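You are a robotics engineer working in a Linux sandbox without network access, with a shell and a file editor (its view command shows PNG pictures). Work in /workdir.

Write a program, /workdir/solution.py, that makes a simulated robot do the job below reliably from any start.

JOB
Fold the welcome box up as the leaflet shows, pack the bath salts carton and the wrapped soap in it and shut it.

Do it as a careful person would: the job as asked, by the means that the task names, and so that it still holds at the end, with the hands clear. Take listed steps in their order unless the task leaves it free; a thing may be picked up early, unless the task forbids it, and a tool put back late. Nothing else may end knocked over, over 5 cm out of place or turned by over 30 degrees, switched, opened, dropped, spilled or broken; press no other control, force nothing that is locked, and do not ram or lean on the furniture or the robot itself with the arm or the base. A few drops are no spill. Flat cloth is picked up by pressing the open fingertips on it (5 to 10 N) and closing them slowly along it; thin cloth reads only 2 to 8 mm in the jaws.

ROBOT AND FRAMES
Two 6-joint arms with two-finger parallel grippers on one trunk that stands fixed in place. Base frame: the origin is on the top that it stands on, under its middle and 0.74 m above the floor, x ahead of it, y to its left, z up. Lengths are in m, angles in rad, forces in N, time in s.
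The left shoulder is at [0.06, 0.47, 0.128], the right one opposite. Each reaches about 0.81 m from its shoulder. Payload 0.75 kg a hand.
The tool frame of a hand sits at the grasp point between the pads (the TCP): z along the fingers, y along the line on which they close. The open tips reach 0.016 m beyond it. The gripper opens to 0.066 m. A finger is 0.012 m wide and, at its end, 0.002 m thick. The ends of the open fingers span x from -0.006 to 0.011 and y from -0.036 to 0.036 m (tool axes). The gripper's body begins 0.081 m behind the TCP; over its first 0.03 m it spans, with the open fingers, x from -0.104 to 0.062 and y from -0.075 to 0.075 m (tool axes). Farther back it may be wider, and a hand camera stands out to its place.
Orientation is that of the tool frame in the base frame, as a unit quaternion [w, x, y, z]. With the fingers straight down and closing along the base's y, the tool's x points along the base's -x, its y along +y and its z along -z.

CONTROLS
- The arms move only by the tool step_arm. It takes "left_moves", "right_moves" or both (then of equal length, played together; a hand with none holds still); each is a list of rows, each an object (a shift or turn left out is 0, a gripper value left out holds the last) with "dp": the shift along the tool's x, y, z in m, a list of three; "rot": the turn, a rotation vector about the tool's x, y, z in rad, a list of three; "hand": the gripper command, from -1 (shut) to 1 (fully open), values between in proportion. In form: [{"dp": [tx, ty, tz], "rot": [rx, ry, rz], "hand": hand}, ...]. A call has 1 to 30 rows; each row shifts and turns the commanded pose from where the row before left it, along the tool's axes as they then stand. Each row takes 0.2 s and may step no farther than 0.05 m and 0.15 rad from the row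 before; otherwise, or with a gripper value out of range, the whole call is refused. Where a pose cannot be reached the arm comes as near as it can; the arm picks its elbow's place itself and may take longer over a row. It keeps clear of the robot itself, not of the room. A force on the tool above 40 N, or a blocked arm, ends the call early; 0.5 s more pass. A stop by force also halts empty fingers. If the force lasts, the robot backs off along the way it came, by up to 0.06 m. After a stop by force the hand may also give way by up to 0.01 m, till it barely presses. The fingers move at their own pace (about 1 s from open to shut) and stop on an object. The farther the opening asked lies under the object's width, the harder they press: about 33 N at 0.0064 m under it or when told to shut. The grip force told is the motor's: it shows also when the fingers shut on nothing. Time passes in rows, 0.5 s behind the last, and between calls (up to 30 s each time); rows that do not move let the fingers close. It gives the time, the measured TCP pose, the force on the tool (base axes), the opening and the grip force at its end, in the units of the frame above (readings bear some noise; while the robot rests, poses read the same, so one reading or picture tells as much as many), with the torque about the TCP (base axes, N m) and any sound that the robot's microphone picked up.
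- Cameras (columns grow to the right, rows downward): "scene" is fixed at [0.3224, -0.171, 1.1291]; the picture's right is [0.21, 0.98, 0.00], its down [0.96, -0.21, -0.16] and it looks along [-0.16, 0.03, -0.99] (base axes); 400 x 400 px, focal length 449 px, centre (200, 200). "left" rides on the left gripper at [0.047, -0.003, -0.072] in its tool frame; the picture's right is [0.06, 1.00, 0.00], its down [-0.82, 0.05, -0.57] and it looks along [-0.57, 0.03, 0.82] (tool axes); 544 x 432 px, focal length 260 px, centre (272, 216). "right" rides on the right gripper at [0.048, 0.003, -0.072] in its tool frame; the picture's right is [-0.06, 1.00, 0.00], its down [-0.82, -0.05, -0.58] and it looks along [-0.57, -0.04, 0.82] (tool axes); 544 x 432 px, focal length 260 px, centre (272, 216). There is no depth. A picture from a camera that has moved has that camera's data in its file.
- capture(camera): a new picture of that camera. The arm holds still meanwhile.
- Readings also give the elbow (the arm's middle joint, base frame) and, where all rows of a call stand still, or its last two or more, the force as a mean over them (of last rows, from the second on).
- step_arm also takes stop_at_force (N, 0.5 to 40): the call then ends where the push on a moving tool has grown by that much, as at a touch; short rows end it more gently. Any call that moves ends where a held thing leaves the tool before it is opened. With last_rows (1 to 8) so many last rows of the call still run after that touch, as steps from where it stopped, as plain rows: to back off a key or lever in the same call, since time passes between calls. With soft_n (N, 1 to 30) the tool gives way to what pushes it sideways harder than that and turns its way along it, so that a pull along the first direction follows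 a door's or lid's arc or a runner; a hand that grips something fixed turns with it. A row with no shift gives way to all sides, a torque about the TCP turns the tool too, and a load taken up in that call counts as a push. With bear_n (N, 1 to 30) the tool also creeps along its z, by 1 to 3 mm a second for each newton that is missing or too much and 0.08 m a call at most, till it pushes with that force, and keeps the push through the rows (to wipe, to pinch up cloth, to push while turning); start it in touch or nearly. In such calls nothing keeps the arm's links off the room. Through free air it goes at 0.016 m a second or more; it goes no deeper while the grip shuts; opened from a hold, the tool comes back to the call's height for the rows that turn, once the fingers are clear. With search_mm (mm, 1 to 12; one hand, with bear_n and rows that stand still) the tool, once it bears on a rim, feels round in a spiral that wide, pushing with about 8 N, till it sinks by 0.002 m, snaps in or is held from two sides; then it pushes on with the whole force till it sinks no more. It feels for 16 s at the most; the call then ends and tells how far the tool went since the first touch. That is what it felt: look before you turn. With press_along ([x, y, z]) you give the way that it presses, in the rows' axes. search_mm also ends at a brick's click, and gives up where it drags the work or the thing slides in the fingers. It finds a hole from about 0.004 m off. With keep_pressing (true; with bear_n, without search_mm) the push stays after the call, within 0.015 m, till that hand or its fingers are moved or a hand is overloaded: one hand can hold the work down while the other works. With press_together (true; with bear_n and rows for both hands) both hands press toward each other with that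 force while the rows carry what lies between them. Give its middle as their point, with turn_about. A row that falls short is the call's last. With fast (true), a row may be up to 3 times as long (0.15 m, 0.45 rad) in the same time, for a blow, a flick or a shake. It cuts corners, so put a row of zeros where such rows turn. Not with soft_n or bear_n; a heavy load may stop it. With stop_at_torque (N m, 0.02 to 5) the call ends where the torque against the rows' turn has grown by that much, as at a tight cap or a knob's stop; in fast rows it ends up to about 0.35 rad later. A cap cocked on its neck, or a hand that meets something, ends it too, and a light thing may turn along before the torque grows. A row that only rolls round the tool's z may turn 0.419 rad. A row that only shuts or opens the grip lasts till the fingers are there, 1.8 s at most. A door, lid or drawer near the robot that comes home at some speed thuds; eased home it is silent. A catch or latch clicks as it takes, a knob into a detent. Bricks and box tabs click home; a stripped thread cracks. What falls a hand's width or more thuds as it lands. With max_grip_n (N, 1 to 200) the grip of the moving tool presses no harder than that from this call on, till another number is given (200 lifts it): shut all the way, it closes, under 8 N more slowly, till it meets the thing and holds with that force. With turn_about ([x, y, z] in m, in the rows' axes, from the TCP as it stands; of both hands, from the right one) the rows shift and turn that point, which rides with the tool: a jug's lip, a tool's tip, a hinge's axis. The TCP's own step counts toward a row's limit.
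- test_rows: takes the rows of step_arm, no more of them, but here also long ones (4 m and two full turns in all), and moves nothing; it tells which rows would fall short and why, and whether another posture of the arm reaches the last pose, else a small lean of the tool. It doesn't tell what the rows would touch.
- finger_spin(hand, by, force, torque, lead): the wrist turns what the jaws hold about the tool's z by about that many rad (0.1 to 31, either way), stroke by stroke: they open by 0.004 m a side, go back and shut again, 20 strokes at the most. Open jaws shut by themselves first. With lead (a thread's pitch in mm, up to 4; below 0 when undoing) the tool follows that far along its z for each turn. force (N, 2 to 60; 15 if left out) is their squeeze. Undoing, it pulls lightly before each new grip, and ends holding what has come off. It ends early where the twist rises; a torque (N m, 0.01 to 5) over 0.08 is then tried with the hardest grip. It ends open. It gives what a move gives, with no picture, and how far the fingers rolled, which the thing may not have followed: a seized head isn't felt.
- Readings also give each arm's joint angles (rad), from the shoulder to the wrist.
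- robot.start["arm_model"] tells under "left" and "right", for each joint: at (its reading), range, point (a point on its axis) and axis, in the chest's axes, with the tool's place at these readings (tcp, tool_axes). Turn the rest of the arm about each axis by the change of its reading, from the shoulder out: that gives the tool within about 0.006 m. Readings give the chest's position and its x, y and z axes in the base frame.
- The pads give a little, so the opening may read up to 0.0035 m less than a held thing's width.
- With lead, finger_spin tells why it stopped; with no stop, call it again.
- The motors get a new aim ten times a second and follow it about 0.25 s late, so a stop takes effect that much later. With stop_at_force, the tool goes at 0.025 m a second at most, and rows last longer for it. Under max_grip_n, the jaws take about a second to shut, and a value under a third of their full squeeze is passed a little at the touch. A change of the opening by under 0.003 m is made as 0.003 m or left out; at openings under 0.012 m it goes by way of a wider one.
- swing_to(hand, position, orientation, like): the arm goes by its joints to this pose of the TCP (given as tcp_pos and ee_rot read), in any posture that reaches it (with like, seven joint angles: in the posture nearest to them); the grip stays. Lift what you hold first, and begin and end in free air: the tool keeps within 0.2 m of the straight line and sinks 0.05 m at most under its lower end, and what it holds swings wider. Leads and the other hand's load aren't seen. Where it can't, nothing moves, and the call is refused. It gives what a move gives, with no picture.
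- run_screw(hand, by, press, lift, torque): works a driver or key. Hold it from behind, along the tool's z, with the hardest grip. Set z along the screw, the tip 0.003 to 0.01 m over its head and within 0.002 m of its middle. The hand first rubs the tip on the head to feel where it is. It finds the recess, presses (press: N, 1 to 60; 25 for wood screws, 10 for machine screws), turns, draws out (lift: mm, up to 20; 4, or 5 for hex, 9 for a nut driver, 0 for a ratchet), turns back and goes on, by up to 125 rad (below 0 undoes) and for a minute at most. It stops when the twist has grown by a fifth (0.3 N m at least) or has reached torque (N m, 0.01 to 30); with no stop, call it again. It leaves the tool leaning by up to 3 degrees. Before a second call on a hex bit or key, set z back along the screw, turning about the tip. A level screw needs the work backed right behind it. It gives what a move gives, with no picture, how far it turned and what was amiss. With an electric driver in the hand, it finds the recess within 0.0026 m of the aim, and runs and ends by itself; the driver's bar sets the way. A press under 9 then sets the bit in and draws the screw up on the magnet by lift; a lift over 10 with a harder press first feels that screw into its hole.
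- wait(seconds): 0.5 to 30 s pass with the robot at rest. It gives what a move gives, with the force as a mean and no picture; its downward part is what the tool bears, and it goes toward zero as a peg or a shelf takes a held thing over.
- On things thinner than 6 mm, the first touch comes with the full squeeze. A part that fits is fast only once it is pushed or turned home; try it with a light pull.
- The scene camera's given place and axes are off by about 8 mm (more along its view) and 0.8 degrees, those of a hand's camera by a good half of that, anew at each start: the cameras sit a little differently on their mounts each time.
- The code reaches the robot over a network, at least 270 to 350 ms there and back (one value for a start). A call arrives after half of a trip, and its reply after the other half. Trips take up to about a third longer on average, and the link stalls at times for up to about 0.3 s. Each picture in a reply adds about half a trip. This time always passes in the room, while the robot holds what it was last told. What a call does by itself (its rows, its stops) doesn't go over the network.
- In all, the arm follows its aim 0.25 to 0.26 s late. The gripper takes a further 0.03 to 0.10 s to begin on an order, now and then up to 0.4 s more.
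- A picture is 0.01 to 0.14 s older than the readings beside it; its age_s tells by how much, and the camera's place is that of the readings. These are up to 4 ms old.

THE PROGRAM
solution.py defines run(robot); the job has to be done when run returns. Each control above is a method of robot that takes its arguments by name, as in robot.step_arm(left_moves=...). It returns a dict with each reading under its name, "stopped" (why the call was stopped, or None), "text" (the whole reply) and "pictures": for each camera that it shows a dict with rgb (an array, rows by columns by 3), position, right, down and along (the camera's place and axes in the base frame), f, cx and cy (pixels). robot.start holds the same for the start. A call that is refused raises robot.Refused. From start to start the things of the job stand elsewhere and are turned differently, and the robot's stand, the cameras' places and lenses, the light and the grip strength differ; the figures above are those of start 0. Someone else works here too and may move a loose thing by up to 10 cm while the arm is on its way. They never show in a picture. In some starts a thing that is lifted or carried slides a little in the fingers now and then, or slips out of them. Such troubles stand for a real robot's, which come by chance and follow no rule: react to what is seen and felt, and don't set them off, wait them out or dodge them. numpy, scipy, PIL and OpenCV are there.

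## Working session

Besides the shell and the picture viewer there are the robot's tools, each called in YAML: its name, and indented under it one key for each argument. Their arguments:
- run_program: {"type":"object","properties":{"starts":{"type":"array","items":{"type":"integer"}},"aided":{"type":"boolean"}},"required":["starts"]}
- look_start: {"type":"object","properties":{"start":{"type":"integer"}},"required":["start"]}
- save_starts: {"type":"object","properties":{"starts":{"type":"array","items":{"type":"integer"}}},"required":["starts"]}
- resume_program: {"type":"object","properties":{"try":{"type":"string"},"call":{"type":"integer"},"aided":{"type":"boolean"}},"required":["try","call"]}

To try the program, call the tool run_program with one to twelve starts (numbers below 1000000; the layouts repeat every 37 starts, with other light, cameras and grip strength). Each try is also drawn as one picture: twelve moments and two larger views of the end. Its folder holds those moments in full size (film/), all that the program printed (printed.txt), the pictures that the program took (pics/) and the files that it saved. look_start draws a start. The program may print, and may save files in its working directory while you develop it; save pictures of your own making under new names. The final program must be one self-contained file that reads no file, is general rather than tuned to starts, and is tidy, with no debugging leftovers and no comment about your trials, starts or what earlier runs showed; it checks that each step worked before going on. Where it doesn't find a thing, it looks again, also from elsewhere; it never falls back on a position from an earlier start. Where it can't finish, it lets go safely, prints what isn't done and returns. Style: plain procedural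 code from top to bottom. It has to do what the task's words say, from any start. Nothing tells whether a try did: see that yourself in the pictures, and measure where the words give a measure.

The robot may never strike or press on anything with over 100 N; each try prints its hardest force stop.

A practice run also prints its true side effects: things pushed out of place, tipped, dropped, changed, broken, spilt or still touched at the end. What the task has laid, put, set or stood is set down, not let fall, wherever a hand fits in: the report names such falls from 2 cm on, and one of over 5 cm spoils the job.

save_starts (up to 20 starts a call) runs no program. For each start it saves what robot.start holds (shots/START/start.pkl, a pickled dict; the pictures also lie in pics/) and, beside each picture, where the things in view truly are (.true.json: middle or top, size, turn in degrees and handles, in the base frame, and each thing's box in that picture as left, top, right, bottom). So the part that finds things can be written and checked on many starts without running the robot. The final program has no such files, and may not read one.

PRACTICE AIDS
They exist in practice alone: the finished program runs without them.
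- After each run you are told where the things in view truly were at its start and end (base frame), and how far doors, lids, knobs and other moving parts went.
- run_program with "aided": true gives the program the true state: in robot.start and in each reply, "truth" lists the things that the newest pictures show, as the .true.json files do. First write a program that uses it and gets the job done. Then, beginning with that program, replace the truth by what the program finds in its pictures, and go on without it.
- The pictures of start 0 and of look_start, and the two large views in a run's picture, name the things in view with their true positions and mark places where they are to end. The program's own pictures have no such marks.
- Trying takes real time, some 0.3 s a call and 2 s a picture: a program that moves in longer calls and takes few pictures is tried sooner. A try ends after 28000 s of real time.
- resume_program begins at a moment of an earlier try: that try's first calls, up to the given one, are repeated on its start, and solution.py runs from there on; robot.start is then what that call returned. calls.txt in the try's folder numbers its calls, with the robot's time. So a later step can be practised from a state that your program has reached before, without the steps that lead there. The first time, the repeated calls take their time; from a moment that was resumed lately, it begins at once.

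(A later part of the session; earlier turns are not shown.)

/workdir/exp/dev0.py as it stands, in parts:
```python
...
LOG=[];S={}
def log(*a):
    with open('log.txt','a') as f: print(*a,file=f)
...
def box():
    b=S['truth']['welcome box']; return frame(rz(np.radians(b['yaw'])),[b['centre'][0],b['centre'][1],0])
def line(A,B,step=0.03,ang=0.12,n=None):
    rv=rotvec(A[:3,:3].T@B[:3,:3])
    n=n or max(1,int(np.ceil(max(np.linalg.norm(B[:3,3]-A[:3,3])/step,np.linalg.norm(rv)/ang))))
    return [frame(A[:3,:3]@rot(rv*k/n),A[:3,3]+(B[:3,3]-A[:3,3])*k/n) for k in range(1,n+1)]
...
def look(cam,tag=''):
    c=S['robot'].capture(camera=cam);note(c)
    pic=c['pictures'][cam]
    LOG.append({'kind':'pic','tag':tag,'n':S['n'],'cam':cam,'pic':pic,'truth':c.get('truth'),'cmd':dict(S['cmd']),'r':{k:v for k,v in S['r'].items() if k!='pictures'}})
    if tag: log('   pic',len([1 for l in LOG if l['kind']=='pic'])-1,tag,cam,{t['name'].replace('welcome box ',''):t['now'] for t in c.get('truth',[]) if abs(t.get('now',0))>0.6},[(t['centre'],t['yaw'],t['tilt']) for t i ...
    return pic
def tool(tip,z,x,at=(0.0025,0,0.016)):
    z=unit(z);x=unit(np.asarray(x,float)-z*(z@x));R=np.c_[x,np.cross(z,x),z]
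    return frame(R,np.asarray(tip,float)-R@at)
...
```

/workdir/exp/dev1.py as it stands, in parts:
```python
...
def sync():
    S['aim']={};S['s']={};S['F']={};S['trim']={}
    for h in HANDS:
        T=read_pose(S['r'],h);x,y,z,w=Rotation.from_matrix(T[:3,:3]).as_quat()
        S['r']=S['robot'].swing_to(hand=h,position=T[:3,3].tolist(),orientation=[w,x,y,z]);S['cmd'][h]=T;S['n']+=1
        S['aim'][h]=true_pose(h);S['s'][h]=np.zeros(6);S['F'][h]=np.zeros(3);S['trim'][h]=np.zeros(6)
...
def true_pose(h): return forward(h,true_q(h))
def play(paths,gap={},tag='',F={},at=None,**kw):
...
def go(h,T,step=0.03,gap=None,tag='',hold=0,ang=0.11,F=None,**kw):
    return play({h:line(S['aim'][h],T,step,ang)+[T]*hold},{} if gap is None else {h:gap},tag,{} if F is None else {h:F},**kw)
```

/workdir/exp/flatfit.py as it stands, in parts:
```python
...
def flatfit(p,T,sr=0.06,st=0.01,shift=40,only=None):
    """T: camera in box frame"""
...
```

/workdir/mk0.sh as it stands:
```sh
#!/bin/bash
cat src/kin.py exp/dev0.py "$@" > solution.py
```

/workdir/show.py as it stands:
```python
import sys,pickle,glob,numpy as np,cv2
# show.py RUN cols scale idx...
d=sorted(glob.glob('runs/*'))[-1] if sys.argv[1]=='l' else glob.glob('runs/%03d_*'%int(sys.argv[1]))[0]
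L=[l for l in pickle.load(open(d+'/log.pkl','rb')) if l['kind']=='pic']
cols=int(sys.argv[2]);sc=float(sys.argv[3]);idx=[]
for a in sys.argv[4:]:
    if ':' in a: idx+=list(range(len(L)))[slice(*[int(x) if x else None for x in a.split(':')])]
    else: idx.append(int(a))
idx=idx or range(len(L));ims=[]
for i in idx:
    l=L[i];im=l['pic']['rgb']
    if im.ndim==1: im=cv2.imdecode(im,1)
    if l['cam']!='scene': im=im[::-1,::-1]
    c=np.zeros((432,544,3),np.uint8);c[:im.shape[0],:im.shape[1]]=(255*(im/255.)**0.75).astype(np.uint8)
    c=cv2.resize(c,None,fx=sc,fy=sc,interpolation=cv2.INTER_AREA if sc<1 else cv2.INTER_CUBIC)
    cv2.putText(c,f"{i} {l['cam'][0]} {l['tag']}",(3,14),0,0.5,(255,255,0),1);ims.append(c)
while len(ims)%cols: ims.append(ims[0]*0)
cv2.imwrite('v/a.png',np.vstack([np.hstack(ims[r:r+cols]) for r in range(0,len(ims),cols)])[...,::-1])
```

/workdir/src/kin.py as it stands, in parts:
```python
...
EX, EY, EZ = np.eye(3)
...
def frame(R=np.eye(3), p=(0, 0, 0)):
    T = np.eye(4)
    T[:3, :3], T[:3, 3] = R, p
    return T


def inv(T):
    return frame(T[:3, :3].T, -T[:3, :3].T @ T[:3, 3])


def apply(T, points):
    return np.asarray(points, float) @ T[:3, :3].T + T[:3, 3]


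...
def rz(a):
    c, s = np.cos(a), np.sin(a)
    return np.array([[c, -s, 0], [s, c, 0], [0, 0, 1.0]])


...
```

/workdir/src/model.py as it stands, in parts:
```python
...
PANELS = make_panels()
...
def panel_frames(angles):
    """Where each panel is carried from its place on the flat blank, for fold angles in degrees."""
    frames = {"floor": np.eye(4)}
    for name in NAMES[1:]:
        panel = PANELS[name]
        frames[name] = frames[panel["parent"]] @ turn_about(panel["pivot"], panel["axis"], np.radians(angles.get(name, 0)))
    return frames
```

```bash
cd /workdir; cat runs/011*/log.txt | sed 's/\[(\[.*//'
```

```text
5 Linner r tip [-141.2    1.1    1.9] err [-0.7  1.1  0.3] 0.1deg F [-2. -0.  5.] gap 65.8 0.1
7 shut r tip [-141.3    0.8    1.6] err [-0.8  0.8  0. ] 0.6deg F [-4.  2. 14.] gap 60.7 2.6
9 roll10 r tip [-142.     0.9    1.7] err [-1.5  0.9  0.1] 0.2deg F [-5.  3. 15.] gap 58.4 9.4
   pic 1 roll10 right {'left inner wall': 7.7, 'left wall top': 5.4} 
10 roll20 r tip [-141.9    1.8    1.4] err [-1.6  0.8 -0.2] 0.3deg F [-4.  2. 13.] gap 57.7 2.4
   pic 2 roll20 right {'left inner wall': 13.0, 'left wall top': 10.4} 
11 roll32 r tip [-142.1    1.7    1.2] err [-1.8  0.8 -0.4] 0.2deg F [-4.  3. 12.] gap 57.5 1.6
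   pic 3 roll32 right {'left inner wall': 22.0, 'left wall top': 13.7} 
12 roll45 r tip [-141.3    1.2   -3.5] err [-0.8  1.2 -5.1] 0.5deg F [-2.  1.  4.] gap 43.9 0.1
   pic 4 roll45 right {'left wall top': -0.9, 'left inner wall': 14.9} 
   pic 5 off right {'left inner wall': 14.8} 
18 LFear r tip [-79.9 -78.7   1.9] err [-0.9  1.3  0.3] 0.2deg F [-1.  0.  5.] gap 65.8 0.0
20 shut r tip [-79.9 -78.4   1.6] err [-0.9  1.6  0. ] 0.5deg F [-3.  3. 11.] gap 55.0 5.4
22 roll10 r tip [-77.1 -78.    1. ] err [ 1.9  2.  -0.6] 0.2deg F [0. 1. 7.] gap 43.9 0.3
   pic 7 roll10 right {'left inner wall': 14.8} 
   pic 8 off right {'left inner wall': 14.8} 
28 front r tip [-39.7 -50.4   1.9] err [0.3 1.6 0.3] 0.4deg F [-0. -0.  6.] gap 65.8 0.1
30 shut r tip [-39.9 -51.4   1.7] err [0.1 0.6 0.1] 0.3deg F [ 5. -3.  9.] gap 59.8 5.1
32 roll10 r tip [-39.6 -46.5   0.7] err [ 0.4  5.5 -0.9] 0.7deg F [ 2. -0.  7.] gap 45.5 0.4
   pic 10 roll10 right {'left inner wall': 14.8} 
   pic 11 off right {'left inner wall': 14.8} 
38 LBear r tip [-79.   81.3   2. ] err [-0.   1.3  0.4] 0.2deg F [-2.  0.  6.] gap 65.8 0.1
40 shut r tip [-78.6  81.5   1.8] err [0.4 1.5 0.2] 0.3deg F [-2.  1. 14.] gap 54.3 6.4
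42 roll45 r tip [-77.5  81.8  -1.1] err [ 1.5  1.8 -2.7] 0.8deg F [-1.  1.  6.] gap 44.9 0.0
   pic 13 roll45 right {'left inner wall': 14.8} 
   pic 14 off right {'left inner wall': 14.8} 
48 front r tip [-39.7 -51.9   2.4] err [0.3 0.1 0.8] 0.1deg F [ 1. -0.  1.] gap 65.8 0.1
50 shut r tip [-40.  -51.8   1.5] err [-0.   0.2 -0.1] 0.2deg F [ 5. -4.  7.] gap 60.5 5.0
52 roll45 r tip [-39.6 -46.5  -2.1] err [ 0.4  5.5 -3.7] 0.8deg F [1. 1. 8.] gap 46.0 0.0
   pic 16 roll45 right {'left inner wall': 14.8} 
   pic 17 off right {'left inner wall': 14.8} 
```

```bash
cd /workdir; cat > exp/e8.py <<'E'
def peel(h,pivot,out,xdir,width,name,squeeze,press=8,tilts=(3,7,12,18,24,30),ang=0.04,yaw=0):
    look(h);B=box();out=rz(np.radians(yaw))@np.array(out,float);xdir=rz(np.radians(yaw))@xdir
    y=np.cross(-EZ,xdir);s=np.sign(y@out)   # outer finger is at s*y
    def P(tilt,z,half=0.033):
        a=np.radians(tilt);zz=-EZ*np.cos(a)+out*np.sin(a)
        return B@tool(np.array([pivot[0],pivot[1],z])-0.002*out,zz,np.array(xdir,float),at=(0.0025,-s*(half+0.002),0.016))
    at=(0.0025,-s*0.033,0.016)
    go(h,P(-1.5,0.05),gap=0.066,at=at);go(h,P(-1.5,0.006),0.01,at=at);go(h,P(-1.5,0.0016),0.002,at=at)
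    go(h,P(-1.5,0.0016),F=[0,0,-press],at=at);half=width/2;at=(0.0025,-s*half,0.016)
    go(h,P(-1.5,0.0016,half),gap=width-squeeze+0.0008,hold=3,at=at);t0=-1.5;rec=[]
    for t in (-1.5,)+tuple(tilts):
        if t>t0: play({h:[P(a,0.0016,half) for a in np.linspace(t0,t,int(np.radians(t-t0)/ang)+2)[1:]]},at=at)
        t0=t;look(h);r=S['r'];T=inv(B)@true_pose(h)
        rec.append('%.1f:%.1f(g%.1f %.1fN z%.0f)'%(np.degrees(np.arcsin(T[:3,2]@out)),S['truth'][name]['now'],r[h+'_finger_gap']*1000,r[h+'_grasp_force'],r[h+'_contact_force'][2]))
        if t>0 and S['truth'][name]['now']<0.3*t: break
    go(h,P(t,0.0016),gap=0.066,hold=3,F=[0,0,0],at=at);go(h,P(t,0.06),0.01);go(h,P(0,0.09));look(h)
    log(name,'sq',squeeze,'ang',ang,'yaw',yaw,'press',press,*rec,'-> set',S['truth'][name]['now']);return S['truth'][name]['now']>1.5
def main(robot):
    sync()
    V=[dict(squeeze=0.002),dict(squeeze=0.001),dict(squeeze=0.002,ang=0.01),dict(squeeze=0.002,tilts=[30],ang=0.12),dict(squeeze=0.001,yaw=15),dict(squeeze=0.003,press=16)];k=0
    for h,s,n in (('right',-1,'left'),('left',1,'right')):
        for a in [([s*0.080,-0.08],[s,0,0],[0,1,0],0.0554,n+' front ear'),([s*0.080,0.08],[s,0,0],[0,1,0],0.0554,n+' back ear'),([s*0.04,-0.053],[0,-1,0],[s,0,0],0.0598,'front wall')][:3 if s<0 else 2]:
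            for i in range(4):
                k+=1
                if peel(h,*a,**V[(k-1)%6]): break
        go(h,tool([0.3,s*0.35,0.15],[0,0,-1],[-1,0,0]))
E
./mk0.sh exp/dev1.py exp/e8.py
```

```text
(no output)
```

run_program:
  starts: [12]
  aided: true

```text
start 12: the program ran to its end; ended at 199 s after 152 calls; force stops 0; side effects: none; picture: runs/012_start12/film.png
truly, at the start (base frame, m): welcome box middle [0.215, 0.034, 0.001], turned 98.0 degrees; bath salts carton middle [0.115, -0.314, 0.009], turned -32.0 degrees; welcome box inside top [0.212, 0.034, 0.002], turned 98.0 degrees; wrapped soap middle [0.015, -0.176, 0.009], turned -127.0 degrees; welcome box left inner wall middle [0.24, -0.14, 0.001], turned to 0.0 degrees (shut 90.0, open 0.0); welcome box left wall top middle [0.236, -0.11, 0.001], turned to 0.0 degrees (shut 90.0, open 0.0); welcome box left outer wall middle [0.231, -0.079, 0.001], turned to -0.0 degrees (shut 90.0, open 0.0); welcome box right inner wall middle [0.191, 0.208, 0.001], turned to 0.0 degrees (shut 90.0, open 0.0); welcome box left front ear middle [0.313, -0.061, 0.001], turned to -0.0 degrees (shut 90.0, open 0.0); welcome box right front ear middle [0.283, 0.153, 0.001], turned to -0.0 degrees (shut 90.0, open 0.0); welcome box left back ear middle [0.148, -0.084, 0.001], turned to 0.0 degrees (shut 90.0, open 0.0); welcome box right wall top middle [0.195, 0.178, 0.001], turned to 0.0 degrees (shut 90.0, open 0.0)
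truly, at the end (base frame, m): welcome box middle [0.217, 0.033, 0.001], turned 98.0 degrees; bath salts carton middle [0.115, -0.314, 0.009], turned -32.0 degrees; welcome box inside top [0.213, 0.032, 0.002], turned 98.0 degrees; wrapped soap middle [0.015, -0.176, 0.009], turned -127.0 degrees; welcome box right inner wall middle [0.191, 0.206, 0.001], turned to -0.0 degrees (shut 90.0, open 0.0); welcome box right front ear middle [0.282, 0.151, 0.01], turned to 13.3 degrees (shut 90.0, open 0.0); welcome box right wall top middle [0.195, 0.176, 0.001], turned to -0.0 degrees (shut 90.0, open 0.0); welcome box left inner wall middle [0.242, -0.141, 0.001], turned to -0.0 degrees (shut 90.0, open 0.0); welcome box right outer wall middle [0.2, 0.146, 0.001], turned to 0.0 degrees (shut 90.0, open 0.0); welcome box left wall top middle [0.238, -0.111, 0.001], turned to -0.0 degrees (shut 90.0, open 0.0); welcome box left outer wall middle [0.233, -0.081, 0.001], turned to 0.0 degrees (shut 90.0, open 0.0); welcome box right back ear middle [0.119, 0.127, 0.007], turned to 13.4 degrees (shut 90.0, open 0.0); welcome box left front ear middle [0.313, -0.062, 0.01], turned to 12.8 degrees (shut 90.0, open 0.0); welcome box front wall middle [0.3, 0.045, 0.005], turned to 8.0 degrees (shut 90.0, open 0.0); welcome box left back ear middle [0.15, -0.086, 0.006], turned to 11.3 degrees (shut 90.0, open 0.0); welcome box left lid wing middle [0.063, -0.09, 0.001], turned to 0.7 degrees (shut 90.0, open 0.0)
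truly, parts that move: welcome box left inner wall turns from 90 (shut) to 0 (open) degrees: 0 at the start, 0 to 0 on the way, -0 at the end; welcome box left wall top turns from 90 (shut) to 0 (open) degrees: 0 at the start, 0 to 0 on the way, -0 at the end; welcome box left outer wall turns from 90 (shut) to 0 (open) degrees: -0 at the start, -0 to 0.2 on the way, 0 at the end; welcome box right inner wall turns from 90 (shut) to 0 (open) degrees: 0 at the start, 0 to 0 on the way, -0 at the end; welcome box left front ear turns from 90 (shut) to 0 (open) degrees: -0 at the start, -0 to 35.2 on the way, 12.8 at the end; welcome box right front ear turns from 90 (shut) to 0 (open) degrees: -0 at the start, -0 to 36.5 on the way, 13.3 at the end; welcome box left back ear turns from 90 (shut) to 0 (open) degrees: 0 at the start, 0 to 35.1 on the way, 11.3 at the end; welcome box right wall top turns from 90 (shut) to 0 (open) degrees: 0 at the start, 0 to 0 on the way, -0 at the end
```

```bash
cd /workdir; cat runs/012*/log.txt | sed 's/\[(\[.*//'
```

```text
left front ear sq 0.002 ang 0.04 yaw 0 press 8 -1.2:0.8(g55.4 4.3N z16) 3.3:5.8(g55.2 4.0N z16) 7.5:10.2(g55.2 4.2N z16) 12.4:15.7(g55.0 3.3N z16) 18.2:22.1(g54.7 2.4N z15) 24.3:28.6(g54.3 1.2N z14) 30.4:35.2(g54.1 0.7N z14) -> set 12.8
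left back ear sq 0.001 ang 0.04 yaw 0 press 8 -1.4:0.5(g54.3 0.0N z18) 3.4:1.3(g54.1 0.0N z17) 7.3:1.3(g53.8 0.1N z18) -> set 1.3
left back ear sq 0.002 ang 0.01 yaw 0 press 8 -0.9:1.3(g54.1 0.1N z18) 3.3:1.3(g53.6 0.2N z17) 7.3:1.3(g53.6 0.1N z17) -> set 1.3
left back ear sq 0.002 ang 0.12 yaw 0 press 8 -1.0:1.9(g54.3 0.1N z17) 30.2:11.3(g53.1 0.0N z14) -> set 11.3
front wall sq 0.001 ang 0.04 yaw 15 press 8 -1.4:0.1(g61.9 5.5N z10) 2.9:0.5(g59.6 0.0N z11) -> set 0.5
front wall sq 0.003 ang 0.04 yaw 0 press 16 -1.4:0.8(g59.3 4.7N z20) 2.8:5.4(g59.3 3.8N z18) 6.6:9.7(g59.1 3.6N z19) 12.0:15.1(g59.1 3.8N z17) 17.8:21.3(g58.9 2.5N z18) 23.7:27.4(g58.4 1.7N z19) 29.4:9.7(g56.1 0.0N z17) -> set 9.7
right front ear sq 0.002 ang 0.04 yaw 0 press 8 -0.8:1.2(g56.4 7.8N z20) 3.6:6.2(g56.4 7.9N z18) 7.7:10.8(g56.1 7.6N z18) 12.4:16.3(g55.9 6.5N z18) 18.6:23.0(g55.7 5.9N z18) 24.5:29.5(g55.2 4.8N z16) 30.7:36.5(g54.7 2.6N z16) -> set 13.3
right back ear sq 0.001 ang 0.04 yaw 0 press 8 -0.5:1.5(g56.6 4.6N z22) 3.3:6.0(g56.6 3.9N z20) 7.9:10.9(g56.4 3.1N z21) 12.6:16.4(g56.1 3.4N z20) 18.6:23.0(g55.9 1.6N z19) 24.7:29.8(g55.4 1.0N z18) 30.5:36.4(g55.0 0.0N z18) -> set 13.4
```

```bash
cd /workdir
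cat > exp/dev2.py <<'E'
TN={'front':'front wall','back':'back wall','lid':'lid','tuck':'tuck flap'}
for s_,n_ in (('+','right'),('-','left')):
    TN.update({'front ear'+s_:n_+' front ear','back ear'+s_:n_+' back ear','wing'+s_:n_+' lid wing','outer'+s_:n_+' outer wall','rim'+s_:n_+' wall top','inner'+s_:n_+' inner wall'})
def angles(): return {k:S['truth'][v]['now'] for k,v in TN.items() if v in S['truth']}
def see(tag,cams=('left','right')):
    seen=set()
    for c in cams: look(c);LOG[-1]['tag']=tag;seen|={t['name'].replace('welcome box ','') for t in LOG[-1]['truth']}
    b=S['truth']['welcome box']
    log('  see',len([1 for l in LOG if l['kind']=='pic'])-1,tag,{k:v for k,v in angles().items() if abs(v)>1 and TN[k] in seen},b['centre'],b['yaw'],b['tilt'])
def home(h):
    s=1 if h=='left' else -1
    go(h,tool([0.19,s*0.24,0.15],[0,0,-1],np.array([0,s,0.])),0.04)
def drag(h,spot,Bt,xdir):
    B=box();G=lambda z:tool([spot[0],spot[1],z],-EZ,np.array(xdir,float))
    go(h,B@G(0.09),gap=0.066);go(h,B@G(0.006),0.02);go(h,B@G(0.0016),0.002,F=[0,0,-2],tag='press')
    play({h:[T@G(0.0016) for T in line(B,Bt,0.01,0.08)]},tag='dragged')
    go(h,Bt@G(0.004),0.002,F=[0,0,0]);go(h,Bt@G(0.1),0.02)
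def peel(h,pivot,out,xdir,width,tilts,squeeze=0.0025,press=8,release=True):
    B=box();out=np.array(out,float)
    y=np.cross(-EZ,xdir);s=np.sign(y@out)
    def P(tilt,z,half=0.033):
        a=np.radians(tilt);zz=-EZ*np.cos(a)+out*np.sin(a)
        return B@tool(np.array([pivot[0],pivot[1],z])-0.002*out,zz,np.array(xdir,float),at=(0.0025,-s*(half+0.002),0.016))
    at=(0.0025,-s*0.033,0.016)
    go(h,P(-1.5,0.07),gap=0.066,at=at);go(h,P(-1.5,0.006),0.015,at=at);go(h,P(-1.5,0.0016),0.002,at=at)
    go(h,P(-1.5,0.0016),F=[0,0,-press],at=at,tag='press');half=width/2;at=(0.0025,-s*half,0.016)
    go(h,P(-1.5,0.0016,half),gap=width-squeeze+0.0008,hold=3,at=at,tag='shut');t0=-1.5
    for t in tilts:
        play({h:[P(a,0.0016,half) for a in np.linspace(t0,t,int((t-t0)/2.5)+2)[1:]]},at=at,tag='roll');t0=t;see('roll%d'%t,[h])
    if release:
        go(h,P(t,0.0016),gap=0.066,hold=3,F=[0,0,0],at=at);go(h,P(t,0.0016)@frame(p=[0,0,-0.07]),0.01)
def arc(name,along,r,deg,ang=None):
    """point at radius r from a panel's crease, at fold angle deg (box frame)"""
    p=PANELS[name];out=np.cross(EZ,p['axis']);a=dict(ang or {});a[name]=deg
    pt=p['pivot']*(1-abs(p['axis']))+abs(p['axis'])*along+out*r
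    return apply(panel_frames(a)[name],pt)
E
cat > exp/e9.py <<'E'
def main(robot):
    sync()
    home('left');home('right')
    drag('left',[0,0.02],frame(rz(np.radians(10)),[0.21,0.09,0]),[1,0.8,0]);see('d1',['left'])
    drag('left',[0,0.02],frame(rz(np.radians(-90)),[0.18,0.0,0]),[0,1,0]);home('left');see('d2')
    peel('right',[0.03,-0.053],[0,-1,0],[1,0,0],0.0598,[20,45]);home('right');see('front')
    peel('right',[0.103,0.052],[0,1,0],[1,0,0],0.0585,[5,15,30,45,55]);home('right');see('back',['left','right','scene'])
E
./mk0.sh src/model.py exp/dev1.py exp/dev2.py exp/e9.py
```

```text
(no output)
```

run_program:
  starts: [12]
  aided: true

```text
start 12: the program ran to its end; ended at 106 s after 56 calls; force stops 0; side effects: none; picture: runs/013_start12/film.png
truly, at the start (base frame, m): welcome box middle [0.215, 0.034, 0.001], turned 98.0 degrees; bath salts carton middle [0.115, -0.314, 0.009], turned -32.0 degrees; welcome box inside top [0.212, 0.034, 0.002], turned 98.0 degrees; wrapped soap middle [0.015, -0.176, 0.009], turned -127.0 degrees; welcome box left inner wall middle [0.24, -0.14, 0.001], turned to 0.0 degrees (shut 90.0, open 0.0); welcome box left wall top middle [0.236, -0.11, 0.001], turned to 0.0 degrees (shut 90.0, open 0.0); welcome box left outer wall middle [0.231, -0.079, 0.001], turned to -0.0 degrees (shut 90.0, open 0.0); welcome box right inner wall middle [0.191, 0.208, 0.001], turned to 0.0 degrees (shut 90.0, open 0.0); welcome box left front ear middle [0.313, -0.061, 0.001], turned to -0.0 degrees (shut 90.0, open 0.0); welcome box right front ear middle [0.283, 0.153, 0.001], turned to -0.0 degrees (shut 90.0, open 0.0); welcome box left back ear middle [0.148, -0.084, 0.001], turned to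 0.0 degrees (shut 90.0, open 0.0); welcome box right wall top middle [0.195, 0.178, 0.001], turned to 0.0 degrees (shut 90.0, open 0.0)
truly, at the end (base frame, m): welcome box middle [0.236, 0.046, 0.001], turned 100.0 degrees; bath salts carton middle [0.115, -0.314, 0.009], turned -32.0 degrees; welcome box inside top [0.232, 0.046, 0.002], turned 100.0 degrees; wrapped soap middle [0.015, -0.176, 0.009], turned -127.0 degrees; welcome box back wall middle [0.153, 0.031, 0.001], turned to -0.0 degrees (shut 90.0, open 0.0); welcome box left outer wall middle [0.257, -0.066, 0.001], turned to 0.0 degrees (shut 90.0, open 0.0); welcome box front wall middle [0.319, 0.062, 0.001], turned to 0.1 degrees (shut 90.0, open 0.0); welcome box left back ear middle [0.174, -0.075, 0.001], turned to 0.2 degrees (shut 90.0, open 0.0); welcome box left wall top middle [0.263, -0.097, 0.001], turned to -0.0 degrees (shut 90.0, open 0.0); welcome box left front ear middle [0.337, -0.045, 0.001], turned to 0.0 degrees (shut 90.0, open 0.0); welcome box right outer wall middle [0.215, 0.159, 0.001], turned to 0.0 degrees (shut 90.0, open 0.0); welcome box right back ear middle [0.135, 0.137, 0.001], turned to 0.1 degrees (shut 90.0, open 0.0); welcome box lid middle [0.071, 0.016, 0.001], turned to 0.0 degrees (shut 90.0, open 0.0); welcome box left inner wall middle [0.268, -0.126, 0.001], turned to -0.0 degrees (shut 90.0, open 0.0); welcome box right front ear middle [0.298, 0.168, 0.001], turned to 0.0 degrees (shut 90.0, open 0.0); welcome box left lid wing middle [0.087, -0.082, 0.001], turned to 0.1 degrees (shut 90.0, open 0.0)
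truly, parts that move: welcome box left inner wall turns from 90 (shut) to 0 (open) degrees: 0 at the start, 0 to 0 on the way, -0 at the end; welcome box left wall top turns from 90 (shut) to 0 (open) degrees: 0 at the start, 0 to 0 on the way, -0 at the end; welcome box left outer wall turns from 90 (shut) to 0 (open) degrees: -0 at the start, -0 to -0 on the way, 0 at the end; welcome box right inner wall turns from 90 (shut) to 0 (open) degrees: 0 at the start, 0 to 0 on the way, 0 at the end; welcome box left front ear turns from 90 (shut) to 0 (open) degrees: -0 at the start, -0 to -0 on the way, 0 at the end; welcome box right front ear turns from 90 (shut) to 0 (open) degrees: -0 at the start, -0 to -0 on the way, 0 at the end; welcome box left back ear turns from 90 (shut) to 0 (open) degrees: 0 at the start, 0 to 0.2 on the way, 0.2 at the end; welcome box right wall top turns from 90 (shut) to 0 (open) degrees: 0 at the start, 0 to 0 on the way, 0 at the end
```

```bash
cd /workdir; cat runs/013*/log.txt; tail -2 runs/013*/calls.txt; python3 show.py l 3 0.7 1 4 8 10 12 14
```

```text
7 press l tip [ 2.4 21.9  2.3] err [2.4 1.9 0.7] 0.4deg F [ 5.  1. 10.] gap 65.5 0.0
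8 dragged l tip [75.5  2.6  2.1] err [-0.6  4.7  0.5] 0.5deg F [-5. -1.  3.] gap 66.0 0.0
  see 0 d1 {} [0.228, 0.06, 0.001] 93.0 0
13 press l tip [ 1.  21.7  1.8] err [1.  1.7 0.2] 0.3deg F [ 2.  1. 11.] gap 65.5 0.1
RANGE left dragged [-1.24  0.57  1.43 -0.08  1.14 -3.08]
RANGE left dragged [-1.24  0.57  1.43 -0.08  1.14 -3.16]
14   ! ['left hand out of reach, approached as far as the arm can: row 23 (row 23: joint 6 at its end (1 is at the shoulder); short by 0.003 m and 0.087 rad)']
15   ! ['left hand out of reach, approached as far as the arm can: row 1 (row 1: joint 6 at its end (1 is at the shoulder); short by 0.002 m and 0.07 rad)']
15 dragged l tip [-52.4  28.8   2.3] err [ 6.  -2.4  0.7] 78.0deg F [1. 2. 9.] gap 65.8 0.1
18   ! ['left hand out of reach, approached as far as the arm can: row 1 (row 1: joint 6 at its end (1 is at the shoulder); short by 0.008 m and 0.07 rad)']
  see 2 d2 {} [0.236, 0.046, 0.001] 100.0 0
RANGE right  [1.14 1.1  0.18 0.01 1.86 2.3 ]
RANGE right  [1.14 1.11 0.18 0.01 1.84 2.41]
RANGE right  [1.14 1.12 0.18 0.02 1.83 2.52]
19   ! ['right hand out of reach, approached as far as the arm can: row 16 (row 16: the arm would meet the other arm; short by 0.009 m and 0.07 rad)']
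RANGE right  [1.14 1.14 0.18 0.02 1.81 2.52]
RANGE right  [1.14 1.16 0.18 0.02 1.79 2.52]
RANGE right  [1.14 1.17 0.18 0.02 1.77 2.52]
RANGE right  [1.14 1.19 0.18 0.01 1.75 2.52]
RANGE right  [1.14 1.22 0.18 0.01 1.73 2.52]
20   ! ['right hand out of reach, approached as far as the arm can: row 1 (row 1: the arm would meet the other arm; short by 0.012 m and 0.0 rad)']
RANGE right  [1.14 1.22 0.18 0.01 1.73 2.52]
RANGE right  [1.14 1.22 0.18 0.01 1.73 2.52]
RANGE right  [1.14 1.22 0.18 0.01 1.72 2.52]
RANGE right press [1.14 1.25 0.2  0.01 1.72 2.52]
22   ! ['right hand out of reach, approached as far as the arm can: row 1 (row 1: the arm would meet the other arm; short by 0.019 m and 0.035 rad)']
22 press r tip [-149.8   -4.5  107.9] err [-179.8   48.5  106.4] 78.4deg F [-31.  15.   5.] gap 66.0 0.0
RANGE right shut [1.15 1.24 0.2  0.01 1.73 2.52]
RANGE right shut [1.15 1.24 0.2  0.01 1.73 2.52]
RANGE right shut [1.15 1.24 0.2  0.01 1.73 2.52]
RANGE right shut [1.15 1.24 0.2  0.01 1.73 2.52]
23 shut r tip [-146.6   -4.9  107.7] err [-176.6   48.1  106.2] 78.3deg F [-26.  11.   5.] gap 58.0 0.0
RANGE right roll [ 1.16  1.22  0.2  -0.03  1.7   2.53]
RANGE right roll [ 1.17  1.22  0.2  -0.06  1.68  2.54]
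RANGE right roll [ 1.18  1.22  0.2  -0.1   1.66  2.55]
24 roll r tip [-121.3   23.6   96.7] err [-151.3   76.5   94.4] 76.3deg F [ 1.  2. -6.] gap 58.0 0.1
  see 3 roll20 {} [0.236, 0.046, 0.001] 100.0 0
RANGE right roll [ 1.38  0.82  1.11 -0.76  1.07  3.08]
RANGE right roll [ 1.39  0.81  1.13 -0.81  1.06 -3.16]
RANGE right roll [ 1.4   0.81  1.16 -0.86  1.05 -3.11]
25 roll r tip [-121.9   16.6  108.2] err [-151.9   69.   105.2] 73.8deg F [ 4. -3. -0.] gap 58.0 0.0
  see 4 roll45 {} [0.236, 0.046, 0.001] 100.0 0
RANGE right  [ 1.48  0.59  1.31 -0.86  1.09  3.11]
28   ! ['right hand out of reach, approached as far as the arm can: row 23 (row 23: joint 5 at its end (1 is at the shoulder); short by 0.01 m and 0.087 rad)']
  see 6 front {} [0.236, 0.046, 0.001] 100.0 0
RANGE right  [ 1.46  1.1   0.18 -0.04  1.83  2.72]
RANGE right  [ 1.46  1.11  0.18 -0.04  1.81  2.83]
29   ! ['right hand out of reach, approached as far as the arm can: row 19 (row 19: the arm would meet the other arm; short by 0.004 m and 0.035 rad)']
RANGE right  [ 1.46  1.13  0.18 -0.04  1.79  2.83]
RANGE right  [ 1.46  1.15  0.18 -0.04  1.77  2.83]
RANGE right  [ 1.46  1.17  0.18 -0.04  1.75  2.83]
RANGE right  [ 1.46  1.19  0.18 -0.04  1.73  2.83]
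RANGE right  [ 1.46  1.21  0.18 -0.04  1.71  2.84]
30   ! ['right hand out of reach, approached as far as the arm can: row 1 (row 1: the arm would meet the other arm; short by 0.012 m and 0.0 rad)']
RANGE right  [ 1.46  1.21  0.18 -0.04  1.71  2.84]
RANGE right  [ 1.46  1.22  0.18 -0.04  1.71  2.84]
RANGE right  [ 1.46  1.22  0.18 -0.04  1.71  2.84]
RANGE right press [ 1.46  1.24  0.2  -0.03  1.71  2.84]
32   ! ['right hand out of reach, approached as far as the arm can: row 1 (row 1: the arm would meet the other arm; short by 0.021 m and 0.035 rad)']
32 press r tip [-63.4  -4.3 275.5] err [-166.4  -56.3  273.9] 94.4deg F [ 1. -1.  2.] gap 66.0 0.1
RANGE right shut [ 1.45  1.24  0.2  -0.03  1.71  2.82]
RANGE right shut [ 1.45  1.24  0.2  -0.03  1.71  2.82]
RANGE right shut [ 1.45  1.24  0.2  -0.03  1.71  2.82]
RANGE right shut [ 1.45  1.24  0.2  -0.03  1.71  2.82]
33   ! ['right hand out of reach, approached as far as the arm can: row 1 (row 1: the arm would meet the other arm; short by 0.007 m and 0.0 rad)']
33 shut r tip [-67.6  -5.1 274.2] err [-170.6  -57.1  272.6] 94.2deg F [ 0. -0.  1.] gap 57.0 0.0
RANGE right roll [1.44 1.23 0.2  0.01 1.73 2.82]
RANGE right roll [1.43 1.23 0.2  0.04 1.74 2.81]
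RANGE right roll [1.41 1.23 0.2  0.08 1.75 2.8 ]
34 roll r tip [-71.2 -12.1 280.3] err [-174.2  -64.1  278.5] 94.5deg F [-5.  5. -3.] gap 57.0 0.0
  see 7 roll5 {} [0.236, 0.046, 0.001] 100.0 0
RANGE right roll [1.4  1.23 0.2  0.11 1.76 2.8 ]
RANGE right roll [1.39 1.23 0.2  0.14 1.78 2.79]
RANGE right roll [1.38 1.24 0.2  0.17 1.79 2.79]
RANGE right roll [1.37 1.24 0.2  0.21 1.8  2.79]
RANGE right roll [1.36 1.25 0.2  0.24 1.81 2.79]
35 roll r tip [-74.9 -15.  272.3] err [-177.9  -66.9  270.2] 94.0deg F [-2.  2. -2.] gap 57.0 0.1
  see 8 roll15 {} [0.236, 0.046, 0.001] 100.0 0
RANGE right roll [1.35 1.25 0.2  0.27 1.83 2.78]
RANGE right roll [1.33 1.25 0.2  0.31 1.84 2.78]
RANGE right roll [1.32 1.25 0.2  0.34 1.85 2.78]
RANGE right roll [1.31 1.26 0.2  0.37 1.87 2.78]
RANGE right roll [1.3  1.26 0.2  0.41 1.88 2.78]
RANGE right roll [1.29 1.27 0.2  0.44 1.89 2.78]
RANGE right roll [1.28 1.27 0.2  0.47 1.91 2.78]
36 roll r tip [-79.5 -17.1 255.2] err [-182.5  -68.9  252.6] 94.6deg F [ 5. -4.  2.] gap 57.0 0.1
  see 9 roll30 {} [0.236, 0.046, 0.001] 100.0 0
RANGE right roll [1.27 1.28 0.2  0.51 1.92 2.79]
RANGE right roll [1.26 1.28 0.2  0.54 1.93 2.79]
RANGE right roll [1.25 1.29 0.2  0.57 1.95 2.8 ]
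RANGE right roll [1.24 1.3  0.2  0.61 1.96 2.8 ]
RANGE right roll [1.23 1.3  0.2  0.64 1.97 2.81]
RANGE right roll [1.22 1.31 0.2  0.67 1.99 2.81]
RANGE right roll [1.21 1.32 0.2  0.71 2.   2.82]
37 roll r tip [-84.4 -18.1 245.3] err [-187.4  -69.5  242.3] 96.5deg F [ 3. -2.  2.] gap 57.0 0.1
  see 10 roll45 {} [0.236, 0.046, 0.001] 100.0 0
RANGE right roll [1.2  1.32 0.2  0.74 2.01 2.83]
RANGE right roll [1.2  1.33 0.2  0.77 2.02 2.83]
RANGE right roll [1.19 1.34 0.2  0.8  2.03 2.84]
RANGE right roll [1.18 1.35 0.2  0.83 2.04 2.85]
RANGE right roll [1.18 1.36 0.2  0.86 2.05 2.86]
38 roll r tip [-90.9 -19.  240.2] err [-193.9  -70.1  237. ] 98.6deg F [ 5. -5.  3.] gap 57.0 0.1
  see 11 roll55 {} [0.236, 0.046, 0.001] 100.0 0
RANGE right  [1.18 1.32 0.19 0.87 2.06 2.85]
RANGE right  [1.18 1.32 0.19 0.88 2.06 2.84]
RANGE right  [1.18 1.31 0.19 0.88 2.06 2.82]
RANGE right  [1.18 1.31 0.18 0.89 2.06 2.81]
39   ! ['right hand out of reach, approached as far as the arm can: row 4 (row 4: joint 5 at its end (1 is at the shoulder); short by 0.005 m and 0.017 rad)']
RANGE right  [1.17 1.3  0.18 0.89 2.07 2.81]
RANGE right  [1.16 1.29 0.18 0.89 2.08 2.81]
RANGE right  [1.15 1.29 0.18 0.89 2.09 2.81]
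RANGE right  [1.15 1.28 0.18 0.89 2.1  2.81]
RANGE right  [1.14 1.27 0.18 0.89 2.11 2.81]
RANGE right  [1.13 1.27 0.18 0.89 2.12 2.81]
RANGE right  [1.12 1.26 0.18 0.89 2.13 2.81]
RANGE right  [1.11 1.25 0.18 0.89 2.14 2.81]
40   ! ['right hand out of reach, approached as far as the arm can: row 1 (row 1: joint 5 at its end (1 is at the shoulder); short by 0.007 m and 0.0 rad)']
RANGE right  [1.12 1.25 0.18 0.86 2.19 2.7 ]
RANGE right  [1.12 1.24 0.18 0.83 2.23 2.6 ]
RANGE right  [1.13 1.23 0.18 0.8  2.27 2.49]
RANGE right  [1.13 1.22 0.18 0.76 2.31 2.38]
RANGE right  [1.14 1.21 0.18 0.72 2.35 2.26]
RANGE right  [1.14 1.2  0.18 0.67 2.38 2.14]
RANGE right  [1.15 1.19 0.18 0.62 2.4  2.02]
RANGE right  [1.15 1.18 0.18 0.56 2.43 1.89]
RANGE right  [1.16 1.16 0.18 0.5  2.44 1.76]
RANGE right  [1.17 1.15 0.18 0.44 2.46 1.62]
RANGE right  [1.17 1.13 0.18 0.37 2.46 1.49]
RANGE right  [1.18 1.11 0.18 0.31 2.47 1.35]
RANGE right  [1.19 0.95 0.49 0.21 2.31 1.17]
41   ! ['right hand out of reach, approached as far as the arm can: row 23 (row 23: the arm is stretched; short by 0.006 m and 0.035 rad)']
  see 14 back {} [0.236, 0.046, 0.001] 100.0 0
55 105.1 s capture
56 105.6 s capture
```

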